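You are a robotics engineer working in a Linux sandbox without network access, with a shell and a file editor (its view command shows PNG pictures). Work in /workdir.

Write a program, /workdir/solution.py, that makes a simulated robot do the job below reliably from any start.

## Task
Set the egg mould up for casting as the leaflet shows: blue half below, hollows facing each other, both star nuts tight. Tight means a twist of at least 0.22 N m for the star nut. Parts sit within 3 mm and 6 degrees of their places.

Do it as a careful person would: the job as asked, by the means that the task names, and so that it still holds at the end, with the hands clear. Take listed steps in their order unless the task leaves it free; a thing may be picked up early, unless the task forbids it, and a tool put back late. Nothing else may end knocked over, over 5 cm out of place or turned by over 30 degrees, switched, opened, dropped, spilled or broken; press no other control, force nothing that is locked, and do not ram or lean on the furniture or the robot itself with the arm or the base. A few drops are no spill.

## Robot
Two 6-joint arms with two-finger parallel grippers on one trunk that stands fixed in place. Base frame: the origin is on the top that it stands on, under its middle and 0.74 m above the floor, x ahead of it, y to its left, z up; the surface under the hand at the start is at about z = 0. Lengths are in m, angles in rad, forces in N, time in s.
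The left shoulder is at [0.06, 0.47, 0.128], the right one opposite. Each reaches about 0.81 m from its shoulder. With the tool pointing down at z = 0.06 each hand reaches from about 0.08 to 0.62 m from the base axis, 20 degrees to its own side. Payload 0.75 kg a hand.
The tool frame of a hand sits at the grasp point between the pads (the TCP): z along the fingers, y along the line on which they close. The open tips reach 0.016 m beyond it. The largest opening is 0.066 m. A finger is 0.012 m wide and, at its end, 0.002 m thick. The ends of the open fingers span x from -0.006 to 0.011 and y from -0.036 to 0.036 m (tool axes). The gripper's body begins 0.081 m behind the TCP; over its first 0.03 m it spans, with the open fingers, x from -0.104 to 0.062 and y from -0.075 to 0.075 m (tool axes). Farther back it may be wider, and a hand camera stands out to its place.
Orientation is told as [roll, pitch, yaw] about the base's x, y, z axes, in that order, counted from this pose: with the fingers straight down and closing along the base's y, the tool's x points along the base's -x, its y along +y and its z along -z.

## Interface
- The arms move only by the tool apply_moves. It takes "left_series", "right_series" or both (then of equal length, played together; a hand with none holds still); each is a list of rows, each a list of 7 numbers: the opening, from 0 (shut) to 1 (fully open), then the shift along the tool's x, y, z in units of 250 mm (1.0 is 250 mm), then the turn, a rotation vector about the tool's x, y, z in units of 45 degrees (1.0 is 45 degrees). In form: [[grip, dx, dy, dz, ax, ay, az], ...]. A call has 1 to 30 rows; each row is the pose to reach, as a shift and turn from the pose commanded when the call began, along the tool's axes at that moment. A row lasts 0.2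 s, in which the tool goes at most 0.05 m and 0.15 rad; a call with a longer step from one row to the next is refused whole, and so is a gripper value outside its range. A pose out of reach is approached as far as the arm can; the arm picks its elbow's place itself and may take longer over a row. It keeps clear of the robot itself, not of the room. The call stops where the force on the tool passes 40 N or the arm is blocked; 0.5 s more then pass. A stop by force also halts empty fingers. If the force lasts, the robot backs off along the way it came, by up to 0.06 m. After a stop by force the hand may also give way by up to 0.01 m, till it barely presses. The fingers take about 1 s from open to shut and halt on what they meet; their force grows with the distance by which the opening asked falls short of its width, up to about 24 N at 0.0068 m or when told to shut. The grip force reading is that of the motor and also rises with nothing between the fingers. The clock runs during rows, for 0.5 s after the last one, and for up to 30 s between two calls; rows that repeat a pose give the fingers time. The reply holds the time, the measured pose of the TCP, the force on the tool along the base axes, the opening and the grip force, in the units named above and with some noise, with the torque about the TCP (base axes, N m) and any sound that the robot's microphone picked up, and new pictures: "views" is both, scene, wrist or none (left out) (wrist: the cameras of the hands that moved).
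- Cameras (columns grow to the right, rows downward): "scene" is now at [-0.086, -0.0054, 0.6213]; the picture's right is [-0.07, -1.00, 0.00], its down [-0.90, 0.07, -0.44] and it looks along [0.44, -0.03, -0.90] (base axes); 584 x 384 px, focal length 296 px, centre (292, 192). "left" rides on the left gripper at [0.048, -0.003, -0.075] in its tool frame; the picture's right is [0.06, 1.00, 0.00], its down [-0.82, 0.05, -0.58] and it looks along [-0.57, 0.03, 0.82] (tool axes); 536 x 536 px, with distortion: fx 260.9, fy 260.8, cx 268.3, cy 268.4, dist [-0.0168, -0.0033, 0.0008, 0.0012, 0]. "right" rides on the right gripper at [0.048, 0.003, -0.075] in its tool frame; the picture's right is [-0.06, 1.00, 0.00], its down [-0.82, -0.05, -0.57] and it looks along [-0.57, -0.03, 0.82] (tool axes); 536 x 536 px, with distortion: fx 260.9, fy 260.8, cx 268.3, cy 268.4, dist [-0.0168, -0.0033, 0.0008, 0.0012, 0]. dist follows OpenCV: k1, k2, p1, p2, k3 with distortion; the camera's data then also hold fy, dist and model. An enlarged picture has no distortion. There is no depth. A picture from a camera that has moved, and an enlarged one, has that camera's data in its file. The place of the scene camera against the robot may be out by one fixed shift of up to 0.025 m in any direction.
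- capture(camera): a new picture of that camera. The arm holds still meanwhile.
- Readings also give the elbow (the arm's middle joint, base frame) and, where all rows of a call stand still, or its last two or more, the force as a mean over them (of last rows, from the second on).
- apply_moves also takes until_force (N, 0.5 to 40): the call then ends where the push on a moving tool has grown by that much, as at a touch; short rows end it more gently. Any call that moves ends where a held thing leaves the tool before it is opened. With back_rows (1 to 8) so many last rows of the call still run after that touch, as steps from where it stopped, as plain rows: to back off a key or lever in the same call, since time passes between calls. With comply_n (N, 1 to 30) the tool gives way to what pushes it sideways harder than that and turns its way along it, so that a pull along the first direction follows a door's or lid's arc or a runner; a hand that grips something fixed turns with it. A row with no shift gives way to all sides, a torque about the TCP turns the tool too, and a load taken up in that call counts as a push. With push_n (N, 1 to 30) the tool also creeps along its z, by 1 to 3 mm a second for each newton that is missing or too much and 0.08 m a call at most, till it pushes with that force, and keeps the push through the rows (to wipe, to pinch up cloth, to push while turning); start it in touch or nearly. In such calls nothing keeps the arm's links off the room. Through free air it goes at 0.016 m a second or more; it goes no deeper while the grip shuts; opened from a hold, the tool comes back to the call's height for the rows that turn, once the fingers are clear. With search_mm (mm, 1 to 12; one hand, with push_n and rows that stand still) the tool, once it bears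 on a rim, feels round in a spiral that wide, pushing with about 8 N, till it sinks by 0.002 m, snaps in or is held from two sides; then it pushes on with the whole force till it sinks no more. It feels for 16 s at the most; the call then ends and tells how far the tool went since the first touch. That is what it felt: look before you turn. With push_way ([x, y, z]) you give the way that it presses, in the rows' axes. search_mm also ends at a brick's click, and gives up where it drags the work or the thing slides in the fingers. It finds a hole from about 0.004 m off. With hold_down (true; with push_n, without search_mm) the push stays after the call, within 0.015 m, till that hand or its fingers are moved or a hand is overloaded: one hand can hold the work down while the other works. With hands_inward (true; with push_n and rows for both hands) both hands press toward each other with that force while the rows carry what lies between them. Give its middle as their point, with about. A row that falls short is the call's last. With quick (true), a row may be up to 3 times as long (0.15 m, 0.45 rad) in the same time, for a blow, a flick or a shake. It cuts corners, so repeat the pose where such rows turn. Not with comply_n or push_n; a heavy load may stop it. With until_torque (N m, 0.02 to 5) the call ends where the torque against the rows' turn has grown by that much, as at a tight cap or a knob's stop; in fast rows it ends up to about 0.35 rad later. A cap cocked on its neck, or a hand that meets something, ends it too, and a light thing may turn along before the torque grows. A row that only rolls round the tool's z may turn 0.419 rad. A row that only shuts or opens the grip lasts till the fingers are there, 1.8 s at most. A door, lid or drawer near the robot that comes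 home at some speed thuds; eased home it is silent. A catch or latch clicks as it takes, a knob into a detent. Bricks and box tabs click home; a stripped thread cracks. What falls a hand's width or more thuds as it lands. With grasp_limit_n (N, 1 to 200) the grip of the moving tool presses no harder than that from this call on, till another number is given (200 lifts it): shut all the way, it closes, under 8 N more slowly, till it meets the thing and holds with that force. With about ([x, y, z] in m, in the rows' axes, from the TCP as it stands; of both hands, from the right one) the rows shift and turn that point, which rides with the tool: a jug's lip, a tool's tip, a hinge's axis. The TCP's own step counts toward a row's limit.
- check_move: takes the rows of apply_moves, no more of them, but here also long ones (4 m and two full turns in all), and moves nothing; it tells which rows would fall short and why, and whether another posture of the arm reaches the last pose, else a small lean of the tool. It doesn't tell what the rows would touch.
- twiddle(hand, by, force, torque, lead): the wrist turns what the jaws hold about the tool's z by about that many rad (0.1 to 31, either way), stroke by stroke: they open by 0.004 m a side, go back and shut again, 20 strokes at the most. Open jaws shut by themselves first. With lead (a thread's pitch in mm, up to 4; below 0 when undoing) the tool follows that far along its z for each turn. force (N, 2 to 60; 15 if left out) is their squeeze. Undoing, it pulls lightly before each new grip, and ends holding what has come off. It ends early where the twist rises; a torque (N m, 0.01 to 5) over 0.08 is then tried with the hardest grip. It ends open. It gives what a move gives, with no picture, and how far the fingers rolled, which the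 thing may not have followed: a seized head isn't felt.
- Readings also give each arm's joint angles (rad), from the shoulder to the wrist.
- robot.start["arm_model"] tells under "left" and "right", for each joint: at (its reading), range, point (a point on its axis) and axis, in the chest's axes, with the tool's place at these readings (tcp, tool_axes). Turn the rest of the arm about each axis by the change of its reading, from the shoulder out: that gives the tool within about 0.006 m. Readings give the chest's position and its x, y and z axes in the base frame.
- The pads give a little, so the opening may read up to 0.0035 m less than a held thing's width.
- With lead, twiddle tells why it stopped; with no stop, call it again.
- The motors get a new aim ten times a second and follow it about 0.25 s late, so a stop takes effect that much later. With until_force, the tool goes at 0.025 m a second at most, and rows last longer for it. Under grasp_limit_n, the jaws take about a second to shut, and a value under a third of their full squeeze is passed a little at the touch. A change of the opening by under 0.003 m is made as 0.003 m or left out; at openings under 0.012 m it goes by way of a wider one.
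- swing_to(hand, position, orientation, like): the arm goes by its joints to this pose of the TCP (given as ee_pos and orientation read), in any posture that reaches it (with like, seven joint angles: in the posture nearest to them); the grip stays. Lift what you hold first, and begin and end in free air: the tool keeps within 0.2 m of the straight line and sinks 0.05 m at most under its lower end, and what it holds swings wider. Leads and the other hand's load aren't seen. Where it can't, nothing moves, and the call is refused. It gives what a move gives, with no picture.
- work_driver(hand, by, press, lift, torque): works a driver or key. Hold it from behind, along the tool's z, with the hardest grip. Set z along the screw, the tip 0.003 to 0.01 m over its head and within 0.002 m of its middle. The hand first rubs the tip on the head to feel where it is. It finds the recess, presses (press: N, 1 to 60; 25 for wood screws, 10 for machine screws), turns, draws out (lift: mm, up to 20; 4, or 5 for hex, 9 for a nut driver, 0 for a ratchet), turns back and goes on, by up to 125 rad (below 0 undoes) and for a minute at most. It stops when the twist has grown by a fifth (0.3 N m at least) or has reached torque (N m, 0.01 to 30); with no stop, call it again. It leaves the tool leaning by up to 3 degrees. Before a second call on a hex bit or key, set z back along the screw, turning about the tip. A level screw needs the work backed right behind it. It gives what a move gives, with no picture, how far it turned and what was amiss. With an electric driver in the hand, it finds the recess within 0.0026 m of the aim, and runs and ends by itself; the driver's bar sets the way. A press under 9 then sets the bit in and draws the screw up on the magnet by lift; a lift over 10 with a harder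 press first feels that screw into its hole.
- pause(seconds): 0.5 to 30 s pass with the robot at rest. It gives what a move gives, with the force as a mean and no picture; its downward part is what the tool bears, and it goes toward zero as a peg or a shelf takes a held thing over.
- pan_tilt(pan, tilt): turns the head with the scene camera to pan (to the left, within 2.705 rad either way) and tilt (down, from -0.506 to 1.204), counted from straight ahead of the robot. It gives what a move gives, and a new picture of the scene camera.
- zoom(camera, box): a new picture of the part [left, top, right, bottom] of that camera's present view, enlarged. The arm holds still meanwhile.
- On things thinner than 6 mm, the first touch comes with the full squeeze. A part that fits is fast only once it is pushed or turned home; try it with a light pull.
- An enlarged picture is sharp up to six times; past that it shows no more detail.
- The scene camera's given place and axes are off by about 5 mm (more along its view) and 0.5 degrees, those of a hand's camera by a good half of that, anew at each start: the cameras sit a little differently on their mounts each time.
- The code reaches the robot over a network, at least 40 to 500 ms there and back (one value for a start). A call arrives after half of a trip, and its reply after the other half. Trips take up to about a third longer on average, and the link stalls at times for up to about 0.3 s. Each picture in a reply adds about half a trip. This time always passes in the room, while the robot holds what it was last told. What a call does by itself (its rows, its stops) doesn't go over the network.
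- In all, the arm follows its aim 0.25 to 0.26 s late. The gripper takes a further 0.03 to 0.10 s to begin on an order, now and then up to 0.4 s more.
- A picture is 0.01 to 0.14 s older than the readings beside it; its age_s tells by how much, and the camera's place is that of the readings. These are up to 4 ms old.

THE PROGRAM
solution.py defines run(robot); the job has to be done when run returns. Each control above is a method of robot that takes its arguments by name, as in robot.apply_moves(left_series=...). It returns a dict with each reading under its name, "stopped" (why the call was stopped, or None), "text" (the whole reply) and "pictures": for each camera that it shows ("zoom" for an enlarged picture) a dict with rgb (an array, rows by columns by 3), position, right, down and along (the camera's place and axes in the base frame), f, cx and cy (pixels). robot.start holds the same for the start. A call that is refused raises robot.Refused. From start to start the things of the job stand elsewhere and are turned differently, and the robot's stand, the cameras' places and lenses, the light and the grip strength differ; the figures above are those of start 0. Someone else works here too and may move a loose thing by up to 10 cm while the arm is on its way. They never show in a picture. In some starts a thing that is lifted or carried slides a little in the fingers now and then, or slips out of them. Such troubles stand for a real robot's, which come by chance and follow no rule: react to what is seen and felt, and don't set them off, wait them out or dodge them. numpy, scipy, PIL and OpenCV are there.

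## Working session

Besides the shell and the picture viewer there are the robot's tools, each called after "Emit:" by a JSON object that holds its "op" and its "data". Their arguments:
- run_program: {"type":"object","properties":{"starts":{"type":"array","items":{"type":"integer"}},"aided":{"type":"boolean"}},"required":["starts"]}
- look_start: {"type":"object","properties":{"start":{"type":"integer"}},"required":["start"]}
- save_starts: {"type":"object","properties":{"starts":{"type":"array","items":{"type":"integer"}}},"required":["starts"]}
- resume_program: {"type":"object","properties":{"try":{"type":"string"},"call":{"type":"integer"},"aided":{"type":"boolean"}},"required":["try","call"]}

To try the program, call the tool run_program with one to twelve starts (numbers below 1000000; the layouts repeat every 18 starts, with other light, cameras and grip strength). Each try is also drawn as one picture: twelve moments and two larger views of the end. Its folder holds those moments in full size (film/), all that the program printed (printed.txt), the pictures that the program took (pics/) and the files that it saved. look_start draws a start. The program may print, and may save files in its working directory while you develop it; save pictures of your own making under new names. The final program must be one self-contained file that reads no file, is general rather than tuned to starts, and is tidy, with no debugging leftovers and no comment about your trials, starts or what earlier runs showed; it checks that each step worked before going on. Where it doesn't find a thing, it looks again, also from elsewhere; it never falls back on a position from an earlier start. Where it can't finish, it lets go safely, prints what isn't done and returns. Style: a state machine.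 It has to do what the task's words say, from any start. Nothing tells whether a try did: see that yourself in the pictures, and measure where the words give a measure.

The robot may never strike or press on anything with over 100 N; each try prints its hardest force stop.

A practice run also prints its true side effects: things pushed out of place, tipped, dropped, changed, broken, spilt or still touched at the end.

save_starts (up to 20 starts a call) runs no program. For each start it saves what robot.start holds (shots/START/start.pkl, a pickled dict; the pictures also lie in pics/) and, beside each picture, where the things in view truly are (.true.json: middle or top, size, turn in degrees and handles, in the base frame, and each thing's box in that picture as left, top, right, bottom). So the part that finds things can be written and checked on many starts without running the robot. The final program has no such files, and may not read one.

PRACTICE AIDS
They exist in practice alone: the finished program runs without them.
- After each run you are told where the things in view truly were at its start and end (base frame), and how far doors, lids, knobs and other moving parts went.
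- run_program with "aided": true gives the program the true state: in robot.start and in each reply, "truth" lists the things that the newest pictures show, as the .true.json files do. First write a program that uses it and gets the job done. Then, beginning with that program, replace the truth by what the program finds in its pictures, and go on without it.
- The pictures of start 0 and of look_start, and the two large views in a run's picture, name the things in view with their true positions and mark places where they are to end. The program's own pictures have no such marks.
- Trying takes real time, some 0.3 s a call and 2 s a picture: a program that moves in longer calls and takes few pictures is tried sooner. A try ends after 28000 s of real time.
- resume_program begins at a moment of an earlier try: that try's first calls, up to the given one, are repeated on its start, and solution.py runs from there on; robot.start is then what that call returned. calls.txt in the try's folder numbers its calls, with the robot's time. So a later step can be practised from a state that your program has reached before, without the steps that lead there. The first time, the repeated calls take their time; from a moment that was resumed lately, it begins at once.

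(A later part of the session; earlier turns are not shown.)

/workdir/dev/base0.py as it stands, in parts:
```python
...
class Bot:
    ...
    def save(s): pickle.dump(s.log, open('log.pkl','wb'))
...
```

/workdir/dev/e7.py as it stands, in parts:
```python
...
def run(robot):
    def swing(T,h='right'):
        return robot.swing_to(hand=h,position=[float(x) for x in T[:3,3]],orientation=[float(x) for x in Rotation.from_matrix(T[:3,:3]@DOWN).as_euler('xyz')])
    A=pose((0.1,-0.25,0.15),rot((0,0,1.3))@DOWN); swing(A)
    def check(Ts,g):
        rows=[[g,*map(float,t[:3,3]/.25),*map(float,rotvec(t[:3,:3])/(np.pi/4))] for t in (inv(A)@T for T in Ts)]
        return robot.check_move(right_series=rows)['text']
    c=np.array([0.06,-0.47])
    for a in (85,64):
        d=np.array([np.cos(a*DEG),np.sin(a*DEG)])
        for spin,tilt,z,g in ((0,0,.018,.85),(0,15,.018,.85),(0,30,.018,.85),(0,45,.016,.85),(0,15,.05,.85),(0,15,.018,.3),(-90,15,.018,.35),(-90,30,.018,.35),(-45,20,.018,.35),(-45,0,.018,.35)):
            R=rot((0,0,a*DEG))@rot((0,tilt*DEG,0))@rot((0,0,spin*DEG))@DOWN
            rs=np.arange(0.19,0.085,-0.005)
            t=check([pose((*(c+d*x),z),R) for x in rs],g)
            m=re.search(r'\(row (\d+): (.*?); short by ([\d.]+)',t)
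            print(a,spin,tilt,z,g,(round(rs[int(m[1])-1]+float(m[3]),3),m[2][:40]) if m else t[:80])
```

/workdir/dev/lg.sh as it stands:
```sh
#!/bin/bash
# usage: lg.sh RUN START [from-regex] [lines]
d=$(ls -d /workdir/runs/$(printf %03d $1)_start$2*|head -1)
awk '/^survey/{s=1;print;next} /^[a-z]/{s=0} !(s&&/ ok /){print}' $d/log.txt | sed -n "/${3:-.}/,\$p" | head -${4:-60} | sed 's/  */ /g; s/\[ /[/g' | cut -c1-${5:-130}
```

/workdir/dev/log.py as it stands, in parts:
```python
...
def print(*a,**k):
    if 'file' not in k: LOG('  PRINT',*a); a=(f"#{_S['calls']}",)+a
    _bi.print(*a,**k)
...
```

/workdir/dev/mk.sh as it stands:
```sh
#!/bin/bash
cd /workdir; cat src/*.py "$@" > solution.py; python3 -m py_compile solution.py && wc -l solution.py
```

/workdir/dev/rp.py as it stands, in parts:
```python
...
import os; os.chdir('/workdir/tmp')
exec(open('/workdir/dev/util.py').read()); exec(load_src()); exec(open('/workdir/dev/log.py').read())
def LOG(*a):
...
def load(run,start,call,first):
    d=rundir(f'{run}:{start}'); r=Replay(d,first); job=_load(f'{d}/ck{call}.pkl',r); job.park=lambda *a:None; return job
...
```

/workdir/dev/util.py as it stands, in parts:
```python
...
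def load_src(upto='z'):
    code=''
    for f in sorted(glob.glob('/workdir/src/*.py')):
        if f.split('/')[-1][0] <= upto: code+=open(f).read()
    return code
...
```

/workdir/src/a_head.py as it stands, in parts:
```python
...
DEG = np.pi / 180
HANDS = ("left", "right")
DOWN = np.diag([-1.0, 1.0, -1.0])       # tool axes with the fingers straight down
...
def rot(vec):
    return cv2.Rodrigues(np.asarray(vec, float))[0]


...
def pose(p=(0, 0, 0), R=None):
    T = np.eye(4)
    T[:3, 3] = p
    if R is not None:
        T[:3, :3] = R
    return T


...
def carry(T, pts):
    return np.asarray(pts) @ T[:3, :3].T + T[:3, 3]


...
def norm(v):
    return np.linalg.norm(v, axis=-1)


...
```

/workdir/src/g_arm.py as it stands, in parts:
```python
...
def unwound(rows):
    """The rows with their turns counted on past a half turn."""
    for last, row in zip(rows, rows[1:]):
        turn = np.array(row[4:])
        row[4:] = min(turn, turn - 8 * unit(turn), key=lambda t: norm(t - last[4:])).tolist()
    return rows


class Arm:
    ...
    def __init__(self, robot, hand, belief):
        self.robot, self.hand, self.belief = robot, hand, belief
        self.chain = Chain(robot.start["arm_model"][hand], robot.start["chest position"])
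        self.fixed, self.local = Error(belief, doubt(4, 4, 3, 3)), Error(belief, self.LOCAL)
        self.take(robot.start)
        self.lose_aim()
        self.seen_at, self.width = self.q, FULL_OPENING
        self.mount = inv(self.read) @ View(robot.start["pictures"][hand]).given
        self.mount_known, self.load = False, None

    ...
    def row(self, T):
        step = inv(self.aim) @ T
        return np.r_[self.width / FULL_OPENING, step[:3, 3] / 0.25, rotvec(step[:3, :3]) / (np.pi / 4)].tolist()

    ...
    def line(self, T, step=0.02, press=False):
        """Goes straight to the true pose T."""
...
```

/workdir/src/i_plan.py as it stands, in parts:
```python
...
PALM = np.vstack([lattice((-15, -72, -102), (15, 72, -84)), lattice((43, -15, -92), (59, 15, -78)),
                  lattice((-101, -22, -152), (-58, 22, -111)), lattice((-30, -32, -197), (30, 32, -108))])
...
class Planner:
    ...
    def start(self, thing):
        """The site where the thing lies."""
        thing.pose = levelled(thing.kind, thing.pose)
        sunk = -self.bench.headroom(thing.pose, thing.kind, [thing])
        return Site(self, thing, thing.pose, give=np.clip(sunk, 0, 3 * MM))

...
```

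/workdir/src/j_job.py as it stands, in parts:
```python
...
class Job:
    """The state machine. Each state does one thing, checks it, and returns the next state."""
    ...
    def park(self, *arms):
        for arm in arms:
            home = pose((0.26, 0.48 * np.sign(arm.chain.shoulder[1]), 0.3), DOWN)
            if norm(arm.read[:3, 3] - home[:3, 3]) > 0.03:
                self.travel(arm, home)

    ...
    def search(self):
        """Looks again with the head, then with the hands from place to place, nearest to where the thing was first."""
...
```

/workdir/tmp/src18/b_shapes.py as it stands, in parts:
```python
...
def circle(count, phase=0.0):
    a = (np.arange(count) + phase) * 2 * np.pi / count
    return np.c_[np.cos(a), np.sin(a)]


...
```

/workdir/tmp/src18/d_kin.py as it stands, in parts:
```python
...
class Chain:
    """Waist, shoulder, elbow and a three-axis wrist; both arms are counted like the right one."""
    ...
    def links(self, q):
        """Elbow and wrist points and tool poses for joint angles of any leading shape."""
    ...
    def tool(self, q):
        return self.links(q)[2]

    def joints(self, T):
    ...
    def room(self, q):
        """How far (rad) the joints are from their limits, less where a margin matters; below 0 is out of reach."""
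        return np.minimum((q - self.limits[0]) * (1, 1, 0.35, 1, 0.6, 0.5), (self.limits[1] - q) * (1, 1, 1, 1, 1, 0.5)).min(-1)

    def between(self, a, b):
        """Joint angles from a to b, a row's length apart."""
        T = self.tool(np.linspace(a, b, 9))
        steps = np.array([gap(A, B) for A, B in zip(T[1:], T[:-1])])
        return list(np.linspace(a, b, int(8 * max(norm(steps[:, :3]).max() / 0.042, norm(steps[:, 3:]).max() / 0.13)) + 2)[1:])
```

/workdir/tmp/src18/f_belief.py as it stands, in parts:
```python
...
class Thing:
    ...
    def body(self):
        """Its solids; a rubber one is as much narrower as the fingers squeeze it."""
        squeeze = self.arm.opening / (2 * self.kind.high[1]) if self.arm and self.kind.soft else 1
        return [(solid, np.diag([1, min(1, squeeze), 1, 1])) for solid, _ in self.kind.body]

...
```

View /workdir/tmp/a.png

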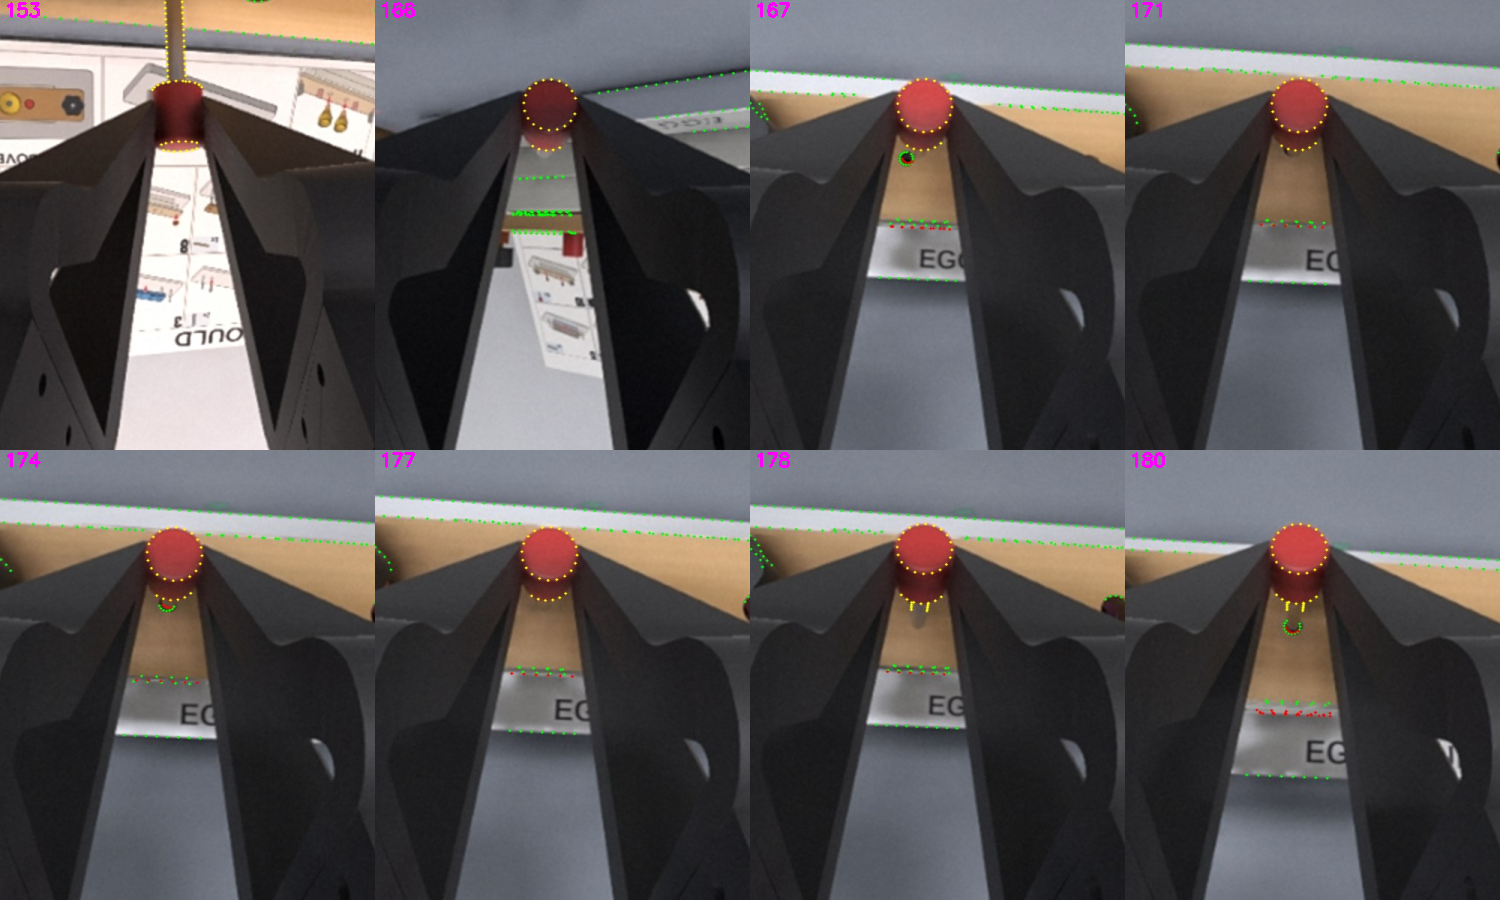

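```bash
cd /workdir && cat > dev/co.sh <<'E'
#!/bin/bash
# usage: co.sh RUN START KIND : brief log of one kind's handling
awk -v k="$3" '/^approach/{f=($0~k)} f' /workdir/runs/$(printf %03d $1)_start$2/log.txt | grep -E "^approach|^insert|^back_off|^push_home|^release|^put_down|^recover|EXC|PUSH|height|LOCATE|JUMP|CHECK|PRINT|press$|held|STOPPED|SOUND" | sed 's/  */ /g; s/\[ /[/g' | cut -c1-${4:-130}
E
chmod +x dev/co.sh; dev/co.sh 20 129 core | awk '/held/{h=$0; next} {if(h!="" && $0~/^insert|^put_down/)print h; h=""; print}' | head -190
```

```text
approach #582 t1399 right core pin relay lean 2 [44.6 -281.5 6.9]
 v158 held core pin ok s0.88 n63 u1.5 [0.0 1.0 -0.5][0.1 1.3 1.7]
put_down #600 t1440
release #603 t1445
approach #607 t1449 right core pin seat lean 45 [173.2 7.1 7.0]
 EXC Trouble('the fingers did not get round the core pin')
 PRINT descend: the fingers did not get round the core pin
recover #618 t1467
approach #632 t1486 left core pin seat lean 35 [172.8 6.0 7.0]
 CHECK 23 ["row 23 (row 23: the arm would meet the robot's body; short by 0.008 m and 0.0 rad; no clear posture reaches the last p
approach #634 t1496 right core pin seat lean 45 [172.8 6.0 7.0]
 CHECK 30 ["row 30 (row 30: the arm would meet the robot's body; short by 0.031 m and 0.07 rad; no clear posture reaches the last 
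approach #635 t1496 right core pin seat lean 45 [172.8 6.0 7.0]
 JUMP from s0.91
 v173 held core pin ok s0.93 n24 u0.5 [0.7 -0.0 -1.1][0.0 0.1 -0.0]
insert #663 t1562
 line [-0.2 -0.6 -13.0][0.1 0.2 0.0] left [-0.3 -0.1 -1.8][-0.1 0.3 0.2] press
 height 23.9
push_home #664 t1564
 line [-0.3 -0.1 -15.9][-0.1 0.3 0.2] left [-0.0 -0.2 -2.0][-0.1 0.3 0.2] press
 height 10.0
push_home #665 t1566
 line [-0.0 -0.2 -16.9][-0.1 0.3 0.2] left [-0.0 -1.6 -12.5][-0.6 1.0 -0.1] press
 height 5.7
 PUSH {'push_n': 10, 'search_mm': 4} {'_contact_force': [0.2, -1.2, 8.4], '_moment': [-0.05, -0.13, -0.12], '_opening': 0.0127, 't
 height 5.1
back_off #667 t1585
 v176 held core pin ok s0.74 n27 u1.3 [1.0 -0.1 -1.9][0.1 -0.1 0.0]
insert #674 t1594
 line [0.7 0.1 -13.6][-0.2 -0.0 -0.2] left [-2.4 -0.9 -12.5][-0.6 1.6 -0.4] press
 height 34.8
back_off #675 t1597
 v179 held core pin ok s0.94 n26 u1.0 [0.6 0.1 -1.2][-0.1 -0.1 -0.1]
insert #682 t1606
 line [0.2 -0.4 -13.6][-0.2 0.0 0.1] left [-5.0 -0.2 -11.1][-0.9 1.4 -0.1] press
 height 33.4
back_off #683 t1608
 JUMP from s0.56
 v182 held core pin ok s0.82 n29 u0.4 [0.4 0.0 -0.7][-0.0 -0.0 0.0]
insert #693 t1621
 line [0.3 0.5 -12.6][0.2 -0.0 0.2] left [2.0 -1.2 -1.3][0.2 0.0 0.0] press
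 height 23.3
push_home #694 t1624
 line [2.0 -1.2 -16.0][0.2 0.0 0.0] left [2.7 -1.3 -0.2][-0.0 0.1 -0.1] press
 height 7.5
push_home #695 t1626
 line [2.7 -1.3 -14.5][-0.0 0.1 -0.1] left [2.3 -1.7 -12.6][-0.3 1.1 -0.3] press
 height 5.8
 PUSH {'push_n': 10, 'search_mm': 4} {'_contact_force': [-0.1, 5.1, 8.1], '_moment': [0.0, -0.14, -0.05], '_opening': 0.0127, 'the
 height 5.7
back_off #697 t1644
 v185 held core pin ok s0.81 n27 u1.4 [0.5 0.2 -0.3][-0.0 0.5 -0.0]
insert #708 t1660
 line [-0.3 0.2 -13.8][-0.2 0.5 0.2] left [-6.0 -1.1 -12.1][-0.5 1.6 -0.1] press
 height 34.4
back_off #709 t1662
 EXC Trouble('the core pin does not go in')
 PRINT back_off: the core pin does not go in
recover #710 t1664
put_down #725 t1689
 JUMP from s0.68
release #728 t1694
approach #732 t1698 right core pin seat lean 35 [175.3 9.5 7.0]
 CHECK 30 ["row 30 (row 30: the arm would meet the robot's body; short by 0.007 m and 0.0 rad; no clear posture reaches the last p
approach #733 t1698 right core pin seat lean 45 [175.3 9.5 7.0]
 JUMP from s0.80
 v198 held core pin ok s0.85 n27 u0.3 [0.1 -0.0 -0.3][0.0 -0.1 0.0]
insert #762 t1762
 line [-0.5 0.5 -11.6][0.1 -0.0 -0.1] left [-0.8 0.3 -0.6][-0.1 -0.1 0.2] press
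 height 22.6
push_home #763 t1765
 line [-0.8 0.3 -16.0][-0.1 -0.1 0.2] left [-0.2 -0.0 -1.2][-0.2 0.2 -0.0] press
 height 7.9
push_home #764 t1767
 line [-0.2 -0.0 -14.8][-0.2 0.2 -0.0] left [-0.1 -1.6 -13.1][-0.5 1.4 -0.2] press
 height 6.3
 PUSH {'push_n': 10, 'search_mm': 4} {'_contact_force': [5.5, 14.5, 7.1], '_moment': [0.07, -0.12, 0.07], '_opening': 0.0127, 'the
 height 6.1
back_off #766 t1786
 JUMP from s0.69
 v202 held core pin ok s0.88 n28 u0.1 [-0.1 -0.0 0.2][-0.0 -0.0 0.0]
insert #777 t1800
 line [0.0 -0.4 -12.7][-0.1 0.0 -0.2] left [0.5 -0.6 -0.7][-0.2 -0.0 -0.2] press
 height 22.7
push_home #778 t1803
 line [0.5 -0.6 -16.0][-0.2 -0.0 -0.2] left [0.9 -1.2 -0.8][-0.0 0.2 -0.4] press
 height 7.6
push_home #779 t1805
 line [0.9 -1.2 -14.5][-0.0 0.2 -0.4] left [0.4 -1.9 -13.2][-0.4 1.1 -0.3] press
 height 6.4
 PUSH {'push_n': 10, 'search_mm': 4} {'_contact_force': [-5.9, -10.2, 7.8], '_moment': [-0.03, -0.07, 0.04], '_opening': 0.0127, '
 height 6.6
back_off #781 t1824
 v205 held core pin ok s0.87 n29 u1.1 [0.2 0.0 0.2][-0.1 0.4 -0.0]
insert #787 t1831
 line [0.2 0.2 -14.2][0.0 0.2 -0.0] left [-4.8 1.6 -2.5][-0.1 0.4 0.2] press
 height 24.6
push_home #788 t1834
 line [-4.8 1.6 -15.9][-0.1 0.4 0.2] left [-4.0 1.5 -0.4][-0.3 0.3 0.5] press
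 height 9.0
push_home #789 t1836
 line [-4.0 1.5 -15.9][-0.3 0.3 0.5] left [-3.2 -0.1 -12.2][-0.5 1.2 0.1] press
 height 5.3
 PUSH {'push_n': 10, 'search_mm': 4} {'_contact_force': [-2.6, 3.5, 9.5], '_moment': [-0.15, -0.05, -0.09], '_opening': 0.0124, 't
 height 5.4
back_off #791 t1855
 v208 held core pin ok s0.83 n28 u1.4 [0.4 -0.0 -1.3][0.0 -0.4 -0.0]
insert #800 t1867
 line [0.2 -0.4 -14.2][-0.0 -0.2 0.1] left [0.4 -1.6 -0.2][-0.2 -0.2 0.1] press
 height 22.2
push_home #801 t1870
 line [0.4 -1.6 -16.0][-0.2 -0.2 0.1] left [1.8 -1.3 -0.9][-0.2 0.0 -0.4] press
 height 7.0
push_home #802 t1872
 line [1.8 -1.3 -14.0][-0.2 0.0 -0.4] left [1.3 -1.9 -12.6][-0.3 1.0 -0.3] press
 height 5.7
 PUSH {'push_n': 10, 'search_mm': 4} {'_contact_force': [1.1, 16.3, 6.3], '_moment': [0.09, -0.04, 0.01], '_opening': 0.0124, 'the
 height 6.2
back_off #804 t1890
 JUMP from s0.74
 v214 held core pin ok s0.84 n27 u2.2 [0.4 0.1 -2.0][-0.1 -1.1 -0.1]
insert #827 t1922
 line [1.4 -1.8 -14.6][-0.4 -0.6 -0.4] left [-12.9 3.7 -6.4][-0.7 1.1 1.1] press
 height 28.6
back_off #828 t1924
 EXC Trouble('the core pin does not go in')
 PRINT back_off: the core pin does not go in
recover #829 t1926
put_down #844 t1949
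 JUMP from s0.52
release #847 t1954
approach #851 t1958 left core pin seat lean 7 [161.4 0.3 18.2]
 v226 held core pin ok s0.74 n55 u2.0 [-1.1 0.2 2.4][-0.2 -0.3 0.1]
insert #878 t2012
 line [0.0 -0.5 -13.4][0.0 0.2 0.2] left [0.2 -0.4 0.6][-0.0 -0.0 0.0] press
 height 21.4
push_home #879 t2015
 line [0.2 -0.4 -16.0][-0.0 -0.0 0.0] left [-5.1 -2.1 -6.4][0.6 0.7 -0.3] press
 height 11.9
 height 0.3
push_home #881 t2020
 line [-2.6 -0.6 -7.1][0.1 1.1 0.4] left [-0.9 1.5 -8.9][0.1 -0.4 -0.1] press
 height 1.9
release #882 t2021
 JUMP from s0.50
 PRINT the core pin is not in its place
approach #890 t2033 left core pin seat lean 27 [318.5 36.8 67.3]
 EXC Trouble('the core pin is not where it was')
 PRINT approach: the core pin is not where it was
recover #893 t2044
 LOCATE core pin True 0.46 of 78 at [309.0 34.9 77.3] tilt 89
approach #905 t2059 left core pin seat lean 44 [308.9 34.9 77.3]
 JUMP from s0.79
 v238 held core pin ok s0.90 n58 u0.4 [0.2 0.0 -0.4][0.0 0.1 0.0]
insert #934 t2112
 line [-0.5 0.4 -12.5][-0.1 -0.1 0.1] left [-0.8 1.0 0.2][0.2 -0.0 0.1] press
 height 21.8
push_home #935 t2115
 line [-0.8 1.0 -16.0][0.2 -0.0 0.1] left [-1.4 0.6 -1.0][0.3 0.1 -0.1] press
 height 6.8
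push_home #936 t2117
 line [-1.4 0.6 -13.8][0.3 0.1 -0.1] left [-1.7 0.8 -6.1][0.5 0.4 0.1] press
 height -0.8
release #937 t2119
approach #945 t2131 right core pin relay lean 1 [259.4 -444.5 7.0]
 v244 held core pin ok s0.54 n56 u1.0 [-0.2 -1.0 0.0][0.0 -0.0 1.2]
put_down #959 t2156
 JUMP from s0.64
release #962 t2161
approach #966 t2165 left core pin seat lean 45 [170.4 -6.6 7.0]
 CHECK 30 ["row 30 (row 30: the arm would meet the robot's body; short by 0.03 m and 0.035 rad; another posture of the arm reaches
approach #968 t2172 right core pin seat lean 45 [170.4 -6.6 7.0]
 CHECK 22 ["row 22 (row 22: the arm would meet the robot's body; short by 0.02 m and 0.0 rad; another posture of the arm reaches t
approach #969 t2172 left core pin seat lean 45 [170.4 -6.6 7.0]
 JUMP from s0.76
 v255 held core pin ok s0.87 n27 u2.0 [1.5 -0.3 -2.6][0.1 0.1 0.1]
insert #998 t2221
 line [0.4 -0.7 -14.1][0.1 -0.0 -0.0] left [-0.8 -0.1 -0.8][0.0 0.1 -0.2] press
 height 22.8
push_home #999 t2224
 line [-0.8 -0.1 -16.0][0.0 0.1 -0.2] left [-0.5 0.2 0.1][-0.1 0.1 -0.4] press
 height 6.7
push_home #1000 t2226
 line [-0.5 0.2 -13.7][-0.1 0.1 -0.4] left [-1.3 0.9 -11.2][0.4 0.8 -0.1] press
 height 4.3
 PUSH {'push_n': 10, 'search_mm': 4} {'_contact_force': [1.3, -3.0, 8.7], '_moment': [-0.14, -0.17, -0.08], '_opening': 0.0121, 't
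 height 4.4
back_off #1002 t2245
 JUMP from s0.63
 v259 held core pin ok s0.79 n30 u0.7 [0.4 -0.1 -1.1][0.0 -0.2 0.1]
```

```bash
cd /workdir && cat src/d_kin.py; grep -h CHECK runs/0{16,17,18,20}*/log.txt | cut -c1-150 | sort | uniq -c | sort -rn | head -30; cat > dev/probe_body.py <<'E'

import pickle
def run(robot):
    job=Job(robot); job.park(*job.bench.arms); out=[]; rng=np.random.default_rng(1)
    for arm in job.bench.arms:
        n=0
        while n<450:
            x,y,z=rng.uniform(0.03,0.3),rng.uniform(-0.25,0.25),rng.choice([0.015,0.06,0.12])
            h=rng.uniform(0,2*np.pi); lean=rng.uniform(-58,58)*DEG
            T=pose((x,y,z),rot((0,0,h))@rot((0,lean,0))@DOWN)
            pts=carry(T,np.vstack([PALM,[(0,0,-0.25)]]))
            d=norm(pts[:,:2]).min()
            if arm.room(T)<0.06 or d>0.13 or d<0.01: continue
            goal=arm.joints(T); up=np.array([0,-0.3,0,0,0,0])
            path=[q for a,b in ((arm.q,goal+up),(goal+up,goal)) for q in arm.chain.between(a,b)]
            picks=np.unique(np.linspace(len(path)-1,0,30).astype(int))
            try: r=robot.check_move(**{arm.hand+'_series':unwound([arm.row(arm.chain.tool(path[k])) for k in picks])})
            except robot.Refused as e: continue
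            n+=1
            out.append((arm.hand,[path[k] for k in picks],[arm.chain.tool(path[k]) for k in picks],[b for a,b in r.items() if 'short' in a]))
    pickle.dump(out,open('probe.pkl','wb'))
E
dev/mk.sh dev/probe_body.py
```

```text
# ---------------------------------------------------------------- arm kinematics

def turned(axis, angles):
    """Rotation matrices about y (axis 1) or z (axis 2) for an array of angles."""
    c, s = np.cos(angles), np.sin(angles)
    R = np.zeros(np.shape(angles) + (3, 3))
    i, j = (axis + 1) % 3, (axis + 2) % 3
    R[..., axis, axis], R[..., i, i], R[..., j, j], R[..., i, j], R[..., j, i] = 1, c, c, -s, s
    return R


class Chain:
    """Waist, shoulder, elbow and a three-axis wrist; both arms are counted like the right one."""

    def __init__(self, model, chest):
        point, at = np.array(model["point"]), np.array(model["at"])
        self.shoulder = point[1] + chest
        self.upper, self.fore = norm(point[3] - point[1]), norm(point[5] - point[3])
        self.hand = norm(np.array(model["tcp"]) - point[5])
        elbow, wrist = (unit(v) for v in (point[3] - point[1], point[5] - point[3]))
        self.crook = at[3] - np.arccos(elbow @ wrist)
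        self.limits = np.delete(model["range"], 2, 0).T
        self.limits[0, [0, 2, 3, 4]] = -2.1, self.crook + 0.15, -1.9, 0.15     # clear of singular postures
        self.limits[1, [0, 3]] = 2.1, 1.9

    def links(self, q):
        """Elbow and wrist points and tool poses for joint angles of any leading shape."""
        q = np.moveaxis(np.asarray(q, float), -1, 0)
        waist = turned(2, q[0])
        elbow = self.shoulder + self.upper * (waist @ turned(1, q[1] + self.crook))[..., 2]
        fore = waist @ turned(1, q[1] + q[2])
        wrist = elbow + self.fore * fore[..., 2]
        T = np.zeros(q.shape[1:] + (4, 4))
        T[..., :3, :3] = fore @ turned(2, q[3]) @ turned(1, q[4]) @ turned(2, q[5])
        T[..., :3, 3], T[..., 3, 3] = wrist + self.hand * T[..., :3, 2], 1
        return elbow, wrist, T

    def tool(self, q):
        return self.links(q)[2]

    def joints(self, T):
        w = T[..., :3, 3] - self.hand * T[..., :3, 2] - self.shoulder
        a, b, d = self.upper, self.fore, norm(w)
        waist = np.arctan2(w[..., 1], w[..., 0])
        lean = np.arctan2(norm(w[..., :2]), w[..., 2]) - np.arccos(np.clip((a * a + d * d - b * b) / (2 * a * d), -1, 1))
        bend = np.arccos(np.clip((d * d - a * a - b * b) / (2 * a * b), -1, 1))
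        R = np.swapaxes(turned(2, waist) @ turned(1, lean + bend), -1, -2) @ T[..., :3, :3]
        return np.stack([waist, lean - self.crook, bend + self.crook, np.arctan2(R[..., 1, 2], R[..., 0, 2]),
                         np.arccos(np.clip(R[..., 2, 2], -1, 1)), np.arctan2(R[..., 2, 1], -R[..., 2, 0])], -1)

    def room(self, q):
        """How far (rad) the joints are from their limits, less where a margin matters; below 0 is out of reach."""
        return np.minimum((q - self.limits[0]) * (1, 1, 0.35, 1, 0.6, 0.5), (self.limits[1] - q) * (1, 1, 1, 1, 1, 0.5)).min(-1)

    def between(self, a, b):
        """Joint angles from a to b, a row's length apart."""
        T = self.tool(np.linspace(a, b, 9))
        steps = np.array([gap(A, B) for A, B in zip(T[1:], T[:-1])])
        return list(np.linspace(a, b, int(8 * max(norm(steps[:, :3]).max() / 0.042, norm(steps[:, 3:]).max() / 0.13)) + 2)[1:])
      2     CHECK 30 ["row 30 (row 30: the arm would meet the robot's body; short by 0.007 m and 0.0 rad; no clear posture reaches the last pose from here; it
      1     CHECK 30 ["row 30 (row 30: the arm would meet the robot's body; short by 0.031 m and 0.07 rad; no clear posture reaches the last pose from here; i
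      1     CHECK 30 ["row 30 (row 30: the arm would meet the robot's body; short by 0.03 m and 0.035 rad; another posture of the arm reaches the last pose)"]
      1     CHECK 30 ["row 30 (row 30: the arm would meet the robot's body; short by 0.029 m and 0.052 rad; no clear posture reaches the last pose from here; 
      1     CHECK 30 ["row 30 (row 30: the arm would meet the robot's body; short by 0.029 m and 0.035 rad; no clear posture reaches the last pose from here; 
      1     CHECK 26 ["row 25, 26 (row 25: the arm would meet the robot's body; short by 0.015 m and 0.07 rad; no clear posture reaches the last pose from her
      1     CHECK 24 ["row 23, 24 (row 23: the arm would meet the robot's body; short by 0.018 m and 0.07 rad; no clear posture reaches the last pose from her
      1     CHECK 23 ["row 23 (row 23: the arm would meet the robot's body; short by 0.013 m and 0.0 rad; another posture of the arm reaches the last pose)"]
      1     CHECK 23 ["row 23 (row 23: the arm would meet the robot's body; short by 0.008 m and 0.0 rad; no clear posture reaches the last pose from here; it
      1     CHECK 22 ["row 22 (row 22: the arm would meet the robot's body; short by 0.02 m and 0.0 rad; another posture of the arm reaches the last pose)"]
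      1     CHECK 22 ["row 21, 22 (row 21: the arm would meet the robot's body; short by 0.005 m and 0.017 rad; no clear posture reaches the last pose from he
      1     CHECK 21 ["row 21 (row 21: the arm would meet the robot's body; short by 0.014 m and 0.0 rad; no clear posture reaches the last pose from here; it
      1     CHECK 12 ["row 12 (row 12: the arm would meet the robot's body; short by 0.013 m and 0.0 rad; another posture of the arm reaches the last pose)"]
      1     CHECK 11 ["row 11 (row 11: the arm would meet the robot's body; short by 0.04 m and 0.0 rad; no clear posture reaches the last pose from here; it 
      1     CHECK 11 ["row 11 (row 11: the arm would meet the robot's body; short by 0.018 m and 0.0 rad; no clear posture reaches the last pose from here; it
2029 solution.py
```

Emit:
{"op": "run_program", "data": {"starts": [0]}}

```text
start 0: the program ran to its end; ended at 95 s after 902 calls; force stops 0; side effects: none; picture: runs/021_start0/film.png
truly, at the start (base frame, m): lower mould half middle [0.22, 0.339, 0.011], turned -154.0 degrees; upper mould half middle [0.284, 0.201, 0.011], turned 14.0 degrees; clamp plate middle [0.43, -0.019, 0.005], turned -91.0 degrees; guide pin middle [0.281, -0.234, 0.03], turned -90.0 degrees; mould jacket middle [0.489, 0.295, 0.011], turned 0.0 degrees; spacer middle [0.171, -0.001, 0.005], turned -167.0 degrees; core pin middle [0.203, -0.063, 0.007], turned 72.0 degrees; pouring spout middle [0.183, -0.176, 0.025], turned -179.0 degrees; guide pin middle [0.335, -0.234, 0.03], turned -90.0 degrees; mould jacket middle [0.446, -0.356, 0.011], turned 90.0 degrees; spacer middle [0.091, -0.03, 0.005], turned 174.0 degrees; core pin middle [0.173, -0.281, 0.007], turned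 -112.0 degrees; pouring spout middle [0.371, -0.455, 0.025], turned 31.0 degrees; star nut middle [0.187, 0.117, 0.009], turned 19.0 degrees; star nut middle [0.091, -0.156, 0.009], turned -68.0 degrees; mould base middle [0.323, -0.012, 0.049], turned -90.0 degrees
truly, at the end (base frame, m): lower mould half middle [0.22, 0.339, 0.011], turned -154.0 degrees; upper mould half middle [0.284, 0.201, 0.011], turned 14.0 degrees; clamp plate middle [0.43, -0.019, 0.005], turned -91.0 degrees; guide pin middle [0.281, -0.234, 0.03], turned -90.0 degrees; mould jacket middle [0.489, 0.295, 0.011], turned 0.0 degrees; spacer middle [0.171, -0.001, 0.005], turned -167.0 degrees; core pin middle [0.203, -0.063, 0.007], turned 72.0 degrees; pouring spout middle [0.183, -0.176, 0.025], turned -179.0 degrees; guide pin middle [0.335, -0.234, 0.03], turned -90.0 degrees; mould jacket middle [0.446, -0.356, 0.011], turned 90.0 degrees; spacer middle [0.091, -0.03, 0.005], turned 174.0 degrees; core pin middle [0.173, -0.281, 0.007], turned -112.0 degrees; pouring spout middle [0.371, -0.455, 0.025], turned 31.0 degrees; star nut middle [0.187, 0.117, 0.009], turned 19.0 degrees; star nut middle [0.091, -0.156, 0.009], turned -68.0 degrees; short clock hand middle [0.273, 0.602, 0.005], turned -90.0 degrees
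```

```bash
cd /workdir && cat > dev/t41.py <<'E'
exec(open('/workdir/dev/util.py').read()); exec(load_src('i'))
import re
out=pickle.load(open('/workdir/runs/021_start0/probe.pkl','rb'))
st=pickle.load(open('/workdir/shots/0/start.pkl','rb'))
ch={h:Chain(st['arm_model'][h],st['chest position']) for h in HANDS}
print(ch['left'].hand,ch['left'].fore,ch['left'].upper)
ok=[];bad=[];other=0
for h,qs,Ts,msg in out:
    if not msg: ok+= [(h,q,T) for q,T in zip(qs[-6:],Ts[-6:])]
    elif 'body' in msg[0]:
        k=int(re.search(r'\(row (\d+)',msg[0]).group(1))-1
        bad.append((h,qs[k],Ts[k])); ok+=[(h,q,T) for q,T in list(zip(qs,Ts))[max(0,k-3):k]]
    else: other+=1; print(msg[0][:120]) if other<5 else 0
print(len(ok),len(bad),other)
pickle.dump((ok,bad),open('/workdir/tmp/body.pkl','wb'))
import matplotlib; matplotlib.use('Agg'); import matplotlib.pyplot as plt
fig,ax=plt.subplots(1,3,figsize=(18,7))
def pts(h,q,T):
    e,w,_=ch[h].links(q)
    return np.vstack([carry(T,PALM[::3]),np.linspace(carry(T,(0,0,-0.2)),w,4),np.linspace(w,e,8)])
for L,c in ((ok,'g'),(bad,'r')):
    P=np.array([(lambda p:p[np.argmin(norm(p[:,:2]))])(pts(*x)) for x in L])
    ax[0].scatter(norm(P[:,:2]),P[:,2],c=c,s=5); ax[1].scatter(P[:,0],P[:,1],c=c,s=5)
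    W=np.array([ch[h].links(q)[1] for h,q,T in L]); ax[2].scatter(norm(W[:,:2]),W[:,2],c=c,s=5)
ax[0].set_xlim(0,0.16); ax[1].set_xlim(-.15,.15); ax[1].set_ylim(-.15,.15); ax[2].set_xlim(0,.25)
for a in ax: a.grid()
plt.tight_layout(); plt.savefig('/workdir/tmp/a.png',dpi=80)
E
python3 dev/t41.py
```

```text
0.1998321545697789 0.3000587275851179 0.30586810883124116
5022 126 0Traceback (most recent call last):
  File "/workdir/dev/t41.py", line 16, in <module>
    import matplotlib; matplotlib.use('Agg'); import matplotlib.pyplot as plt
    ^^^^^^^^^^^^^^^^^
ModuleNotFoundError: No module named 'matplotlib'
```

```bash
cd /workdir && python3 - <<'E'
s=open('dev/t41.py').read()
s=s[:s.index('import matplotlib')]+'''
img=np.full((700,1500,3),255,np.uint8)
def pts(h,q,T):
    e,w,_=ch[h].links(q)
    return np.vstack([carry(T,PALM[::3]),np.linspace(carry(T,(0,0,-0.2)),w,4),np.linspace(w,e,8)])
def dot(x,y,c): cv2.circle(img,(int(x),int(y)),2,c,-1)
for k in range(0,26,5):
    cv2.line(img,(k*20,0),(k*20,700),(200,200,200)); cv2.line(img,(1000+k*20,0),(1000+k*20,700),(200,200,200))
for k in range(0,36,5): cv2.line(img,(0,700-k*20),(500,700-k*20),(200,200,200)); cv2.line(img,(1000,700-k*20),(1500,700-k*20),(200,200,200))
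cv2.drawMarker(img,(700,350),(0,0,0))
for L,c in ((ok,(0,160,0)),(bad,(255,0,0))):
    for x in L:
        p=pts(*x); p=p[np.argmin(norm(p[:,:2]))]; w=ch[x[0]].links(x[1])[1]
        if norm(p[:2])<0.14: dot(norm(p[:2])*2000,700-p[2]*2000,c); dot(700+p[0]*2000,350-p[1]*2000,c); dot(1000+norm(w[:2])*2000,700-w[2]*2000,c)
Image.fromarray(img).save('/workdir/tmp/a.png')
'''
open('dev/t41.py','w').write(s)
E
python3 dev/t41.py
```

```text
0.1998321545697789 0.3000587275851179 0.30586810883124116
5022 126 0
```

View /workdir/tmp/a.png

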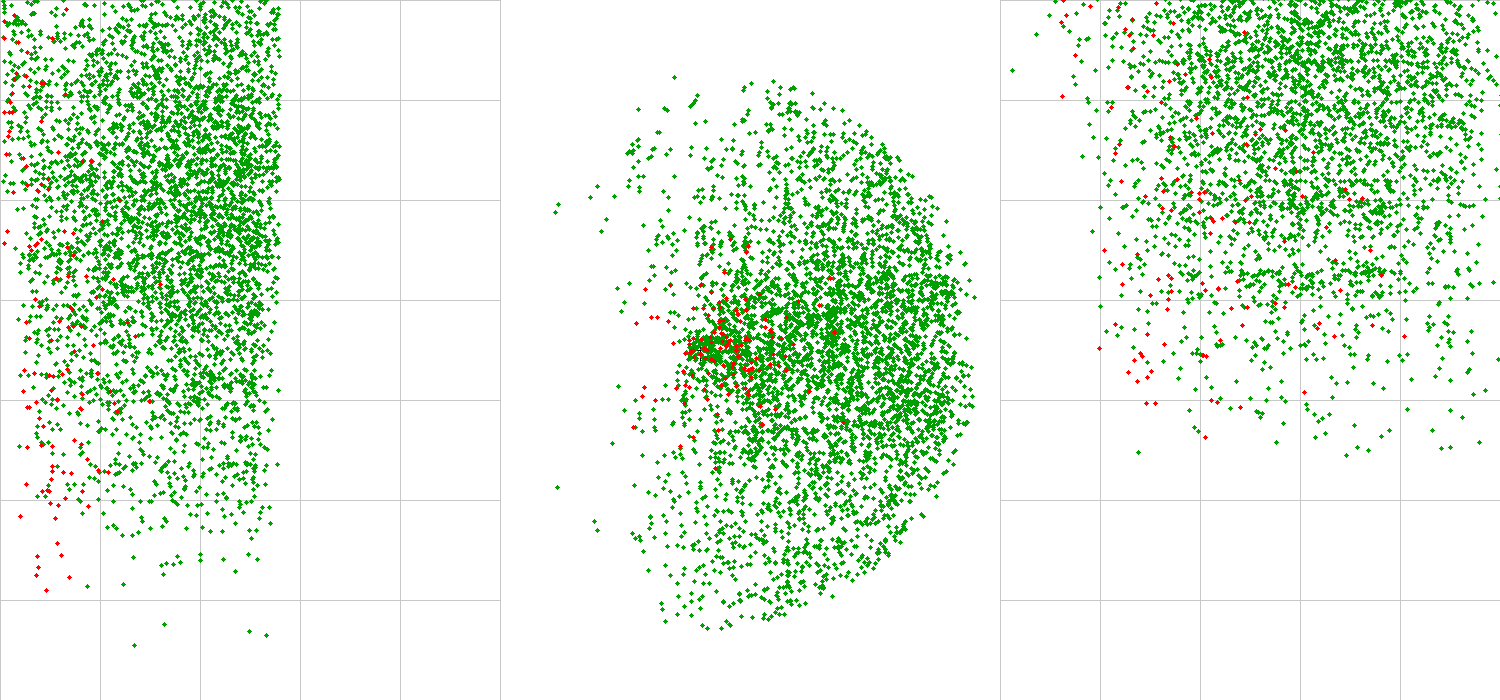

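```bash
cd /workdir && dev/lg.sh 20 130 "approach #28" 45 150 | cut -c1-150; echo ......; dev/lg.sh 20 126 "screw #34" 30
```

```text
......
```

```bash
cd /workdir && grep -n -B32 -A14 "arm was blocked" runs/020_start130/log.txt | head -60 | sed 's/  */ /g; s/\[ /[/g' | cut -c1-140; echo ......; grep -B22 -A3 "EXC.*star nut is not" runs/020_start126/log.txt | sed 's/  */ /g; s/\[ /[/g' | cut -c1-200
```

```text
495-carry_over #281 t408
496-sight #283 t412
497- line [-39.5 0.3 -0.9][0.1 -0.0 -0.1] left [0.4 0.1 0.9][0.3 -0.1 -0.2]
498- v75 held clamp plate ok s0.85 n153 u0.3 [0.1 -0.0 -0.1][0.1 -0.1 0.0]
499- anchor True 7 [1.1 -3.3 -0.1][0.3 0.2 0.8]
500- v75 base ok s0.76 n40 u1.7 [-0.8 1.2 0.8][0.5 -0.2 -0.2]
501- v75 jacket ok s0.67 n43 u1.4 [0.5 0.1 0.1][0.1 0.1 -0.3]
502- v75 pink half ok s0.98 n21 u1.3 [0.6 0.0 0.3][-0.0 0.1 0.1]
503-align #285 t414
504- line [40.7 -0.8 -10.0][0.4 0.9 -0.9] left [-1.7 -0.4 -0.2][-0.1 0.2 0.1]
505- line [-1.7 -0.4 -0.2][-0.1 0.2 0.1] left [-0.7 -0.7 0.2][-0.1 0.2 0.1]
506- line [-0.7 -0.7 0.2][-0.1 0.2 0.1] left [-0.1 0.4 1.2][0.0 0.2 0.1]
507- v76 held clamp plate ok s0.88 n152 u0.1 [-0.0 0.0 0.0][-0.0 -0.0 -0.0]
508- anchor False 7 [0.0 0.0 0.0][0.0 0.0 0.0]
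509- line [-0.1 0.4 -3.8][0.0 0.2 0.1] left [-0.9 -0.2 0.4][0.1 -0.1 0.0]
510- line [-0.9 -0.2 0.4][0.1 -0.1 0.0] left [-1.0 -0.7 1.0][0.0 0.2 -0.1]
511- line [-1.0 -0.7 1.0][0.0 0.2 -0.1] left [-0.2 -0.3 0.8][0.1 -0.0 0.0]
512- v78 held clamp plate ok s0.87 n152 u0.1 [-0.0 0.0 -0.0][-0.0 0.0 -0.0]
513- anchor False 7 [0.0 0.0 0.0][0.0 0.0 0.0]
514-insert #293 t424
515- line [-0.2 -0.3 -12.2][0.2 -0.0 0.0] left [-0.3 -1.6 -3.4][-0.2 -0.1 0.0] press
516- height 30.0
517- PUSH {'push_n': 10, 'search_mm': 4} {'_contact_force': [-2.0, -5.3, 5.6], '_moment': [-0.07, -0.2, 0.01], '_opening': 0.0489, 'the tool
518- height 13.1
519-push_home #295 t442
520- line [9.2 -2.0 -8.8][0.5 0.2 -3.9] left [5.6 -2.3 -8.6][0.4 0.1 -2.0] press
521- height 12.5
522- PUSH {'push_n': 10, 'search_mm': 4} {'_contact_force': [3.2, 7.2, 6.9], '_moment': [0.0, 0.03, 0.5], '_opening': 0.049, 'the tool went 
523- height 10.5
524-back_off #297 t460
525- line [0.8 -2.3 44.0][0.2 -0.1 0.7] left [-3.1 12.7 18.5][4.2 -2.1 3.2]
526-sight #298 t462
527: STOPPED apply_moves stopped in row 5 (right hand): the arm was blocked; the commanded pose is now the measured one
528: EXC Trouble('the right arm was stopped: stopped in row 5 (right hand): the arm was blocked; the commanded pose is now the measured one'
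529: PRINT sight: the right arm was stopped: stopped in row 5 (right hand): the arm was blocked; the commanded pose is now the measured one
530-recover #299 t464
531- fingers 0 -> 49.0 moved [0.0 0.0 0.1][0.0 0.0 0.0]
532- line [0.0 0.0 55.0][0.0 0.0 0.0] left [-1.1 -0.2 6.2][0.6 -0.5 0.3]
533-survey #301 t467
534- v80 base ok s0.87 n273 u4.9 [1.3 -11.3 -0.1][-0.1 0.0 -4.1]
535- v80 leaflet ok s0.96 n57 u4.2 [-4.5 3.5 4.0][0.1 -0.2 -0.4]
536- v80 pin block ok s0.97 n247 u1.0 [-0.3 1.8 -0.5][0.1 -0.0 -0.1]
537- v80 spout ok s0.89 n107 u0.7 [-0.1 1.1 0.0][-0.1 -0.0 -0.0]
538- v80 spout ok s0.81 n99 u0.7 [0.0 0.8 -0.3][-0.1 -0.1 0.0]
539- v80 spacer ok s0.88 n57 u0.4 [0.1 0.6 -0.1][0.0 -0.1 -0.0]
540- v80 spacer ok s0.89 n62 u0.3 [0.1 0.5 -0.2][-0.0 -0.0 -0.0]
541- v80 star nut ok s0.89 n82 u0.4 [-0.1 0.5 0.2][-0.1 0.0 0.0]
542- v80 star nut ok s0.89 n78 u0.5 [-0.2 0.3 0.5][0.1 -0.0 0.0]
543- v80 core pin ok s0.69 n54 u0.5 [-0.0 0.6 -0.2][0.1 0.0 0.1]
......
 v96 clamp plate ok s0.81 n100 u1.3 [-0.4 -0.0 0.8][-0.0 -0.1 -0.0]
 v96 jacket ok s0.97 n34 u3.2 [0.9 0.2 -1.6][-0.1 0.3 0.0]
 v96 spacer ok s0.84 n22 u0.4 [-0.1 0.2 -0.2][0.1 -0.1 0.0]
 line [0.3 0.7 -5.3][-0.0 -0.1 0.1] left [0.2 -0.4 0.2][0.0 0.0 -0.0]
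 v97 held star nut ok s0.84 n72 u0.4 [0.0 0.0 -0.1][0.0 0.1 -0.0]
 v97 base ok s0.99 n50 u0.8 [0.4 0.1 -0.4][0.1 -0.0 0.1]
 v97 clamp plate ok s0.80 n95 u0.9 [-0.4 0.2 0.3][-0.1 -0.1 -0.1]
 v97 jacket ok s0.97 n32 u2.8 [0.8 0.3 -1.3][-0.2 0.3 0.1]
 v97 spacer ok s0.94 n24 u0.7 [0.1 0.1 -0.5][0.2 -0.1 0.0]
insert #345 t627
 line [0.2 -0.4 -13.0][0.1 -0.1 -0.0] left [0.3 0.0 -1.1][0.2 -0.0 0.3] press
 height 8.1
start_nut #346 t630
 height 8.3
 twiddle {'hand': 'left', 'by': 12.566370614359172, 'lead': 1.25, 'torque': 0.3} {'_contact_force': [-1.2, 1.2, -0.9], '_moment': [-0.09, -0.03, 0.0], '_opening': 0.066, 'fingers rolled': 12.566, 'str
withdraw #348 t681
 line [0.0 0.0 35.0][0.0 0.0 0.0] left [-1.6 0.2 -1.6][-0.1 0.1 0.3]
 anchor True 9 [-2.1 2.0 -0.1][-0.3 0.6 -0.7]
 v98 base ok s0.93 n103 u1.1 [-0.4 0.1 0.1][-0.3 0.5 0.2]
 v98 clamp plate ok s0.72 n61 u2.6 [-0.8 -0.3 1.4][0.1 -0.2 -0.1]
 v98 jacket ok s0.47 n32 u0.9 [0.1 -0.2 -0.0][0.1 -0.0 0.2]
 v98 star nut NO s0.85 n82 u5.1 [0.3 0.0 0.1][-0.1 0.3 -30.3]
 EXC Trouble('the star nut is not where it was')
 PRINT withdraw: the star nut is not where it was
recover #350 t683
 line [0.0 0.0 55.0][0.0 0.0 0.0] left [-0.5 -0.0 0.4][0.4 0.1 -0.3]
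```

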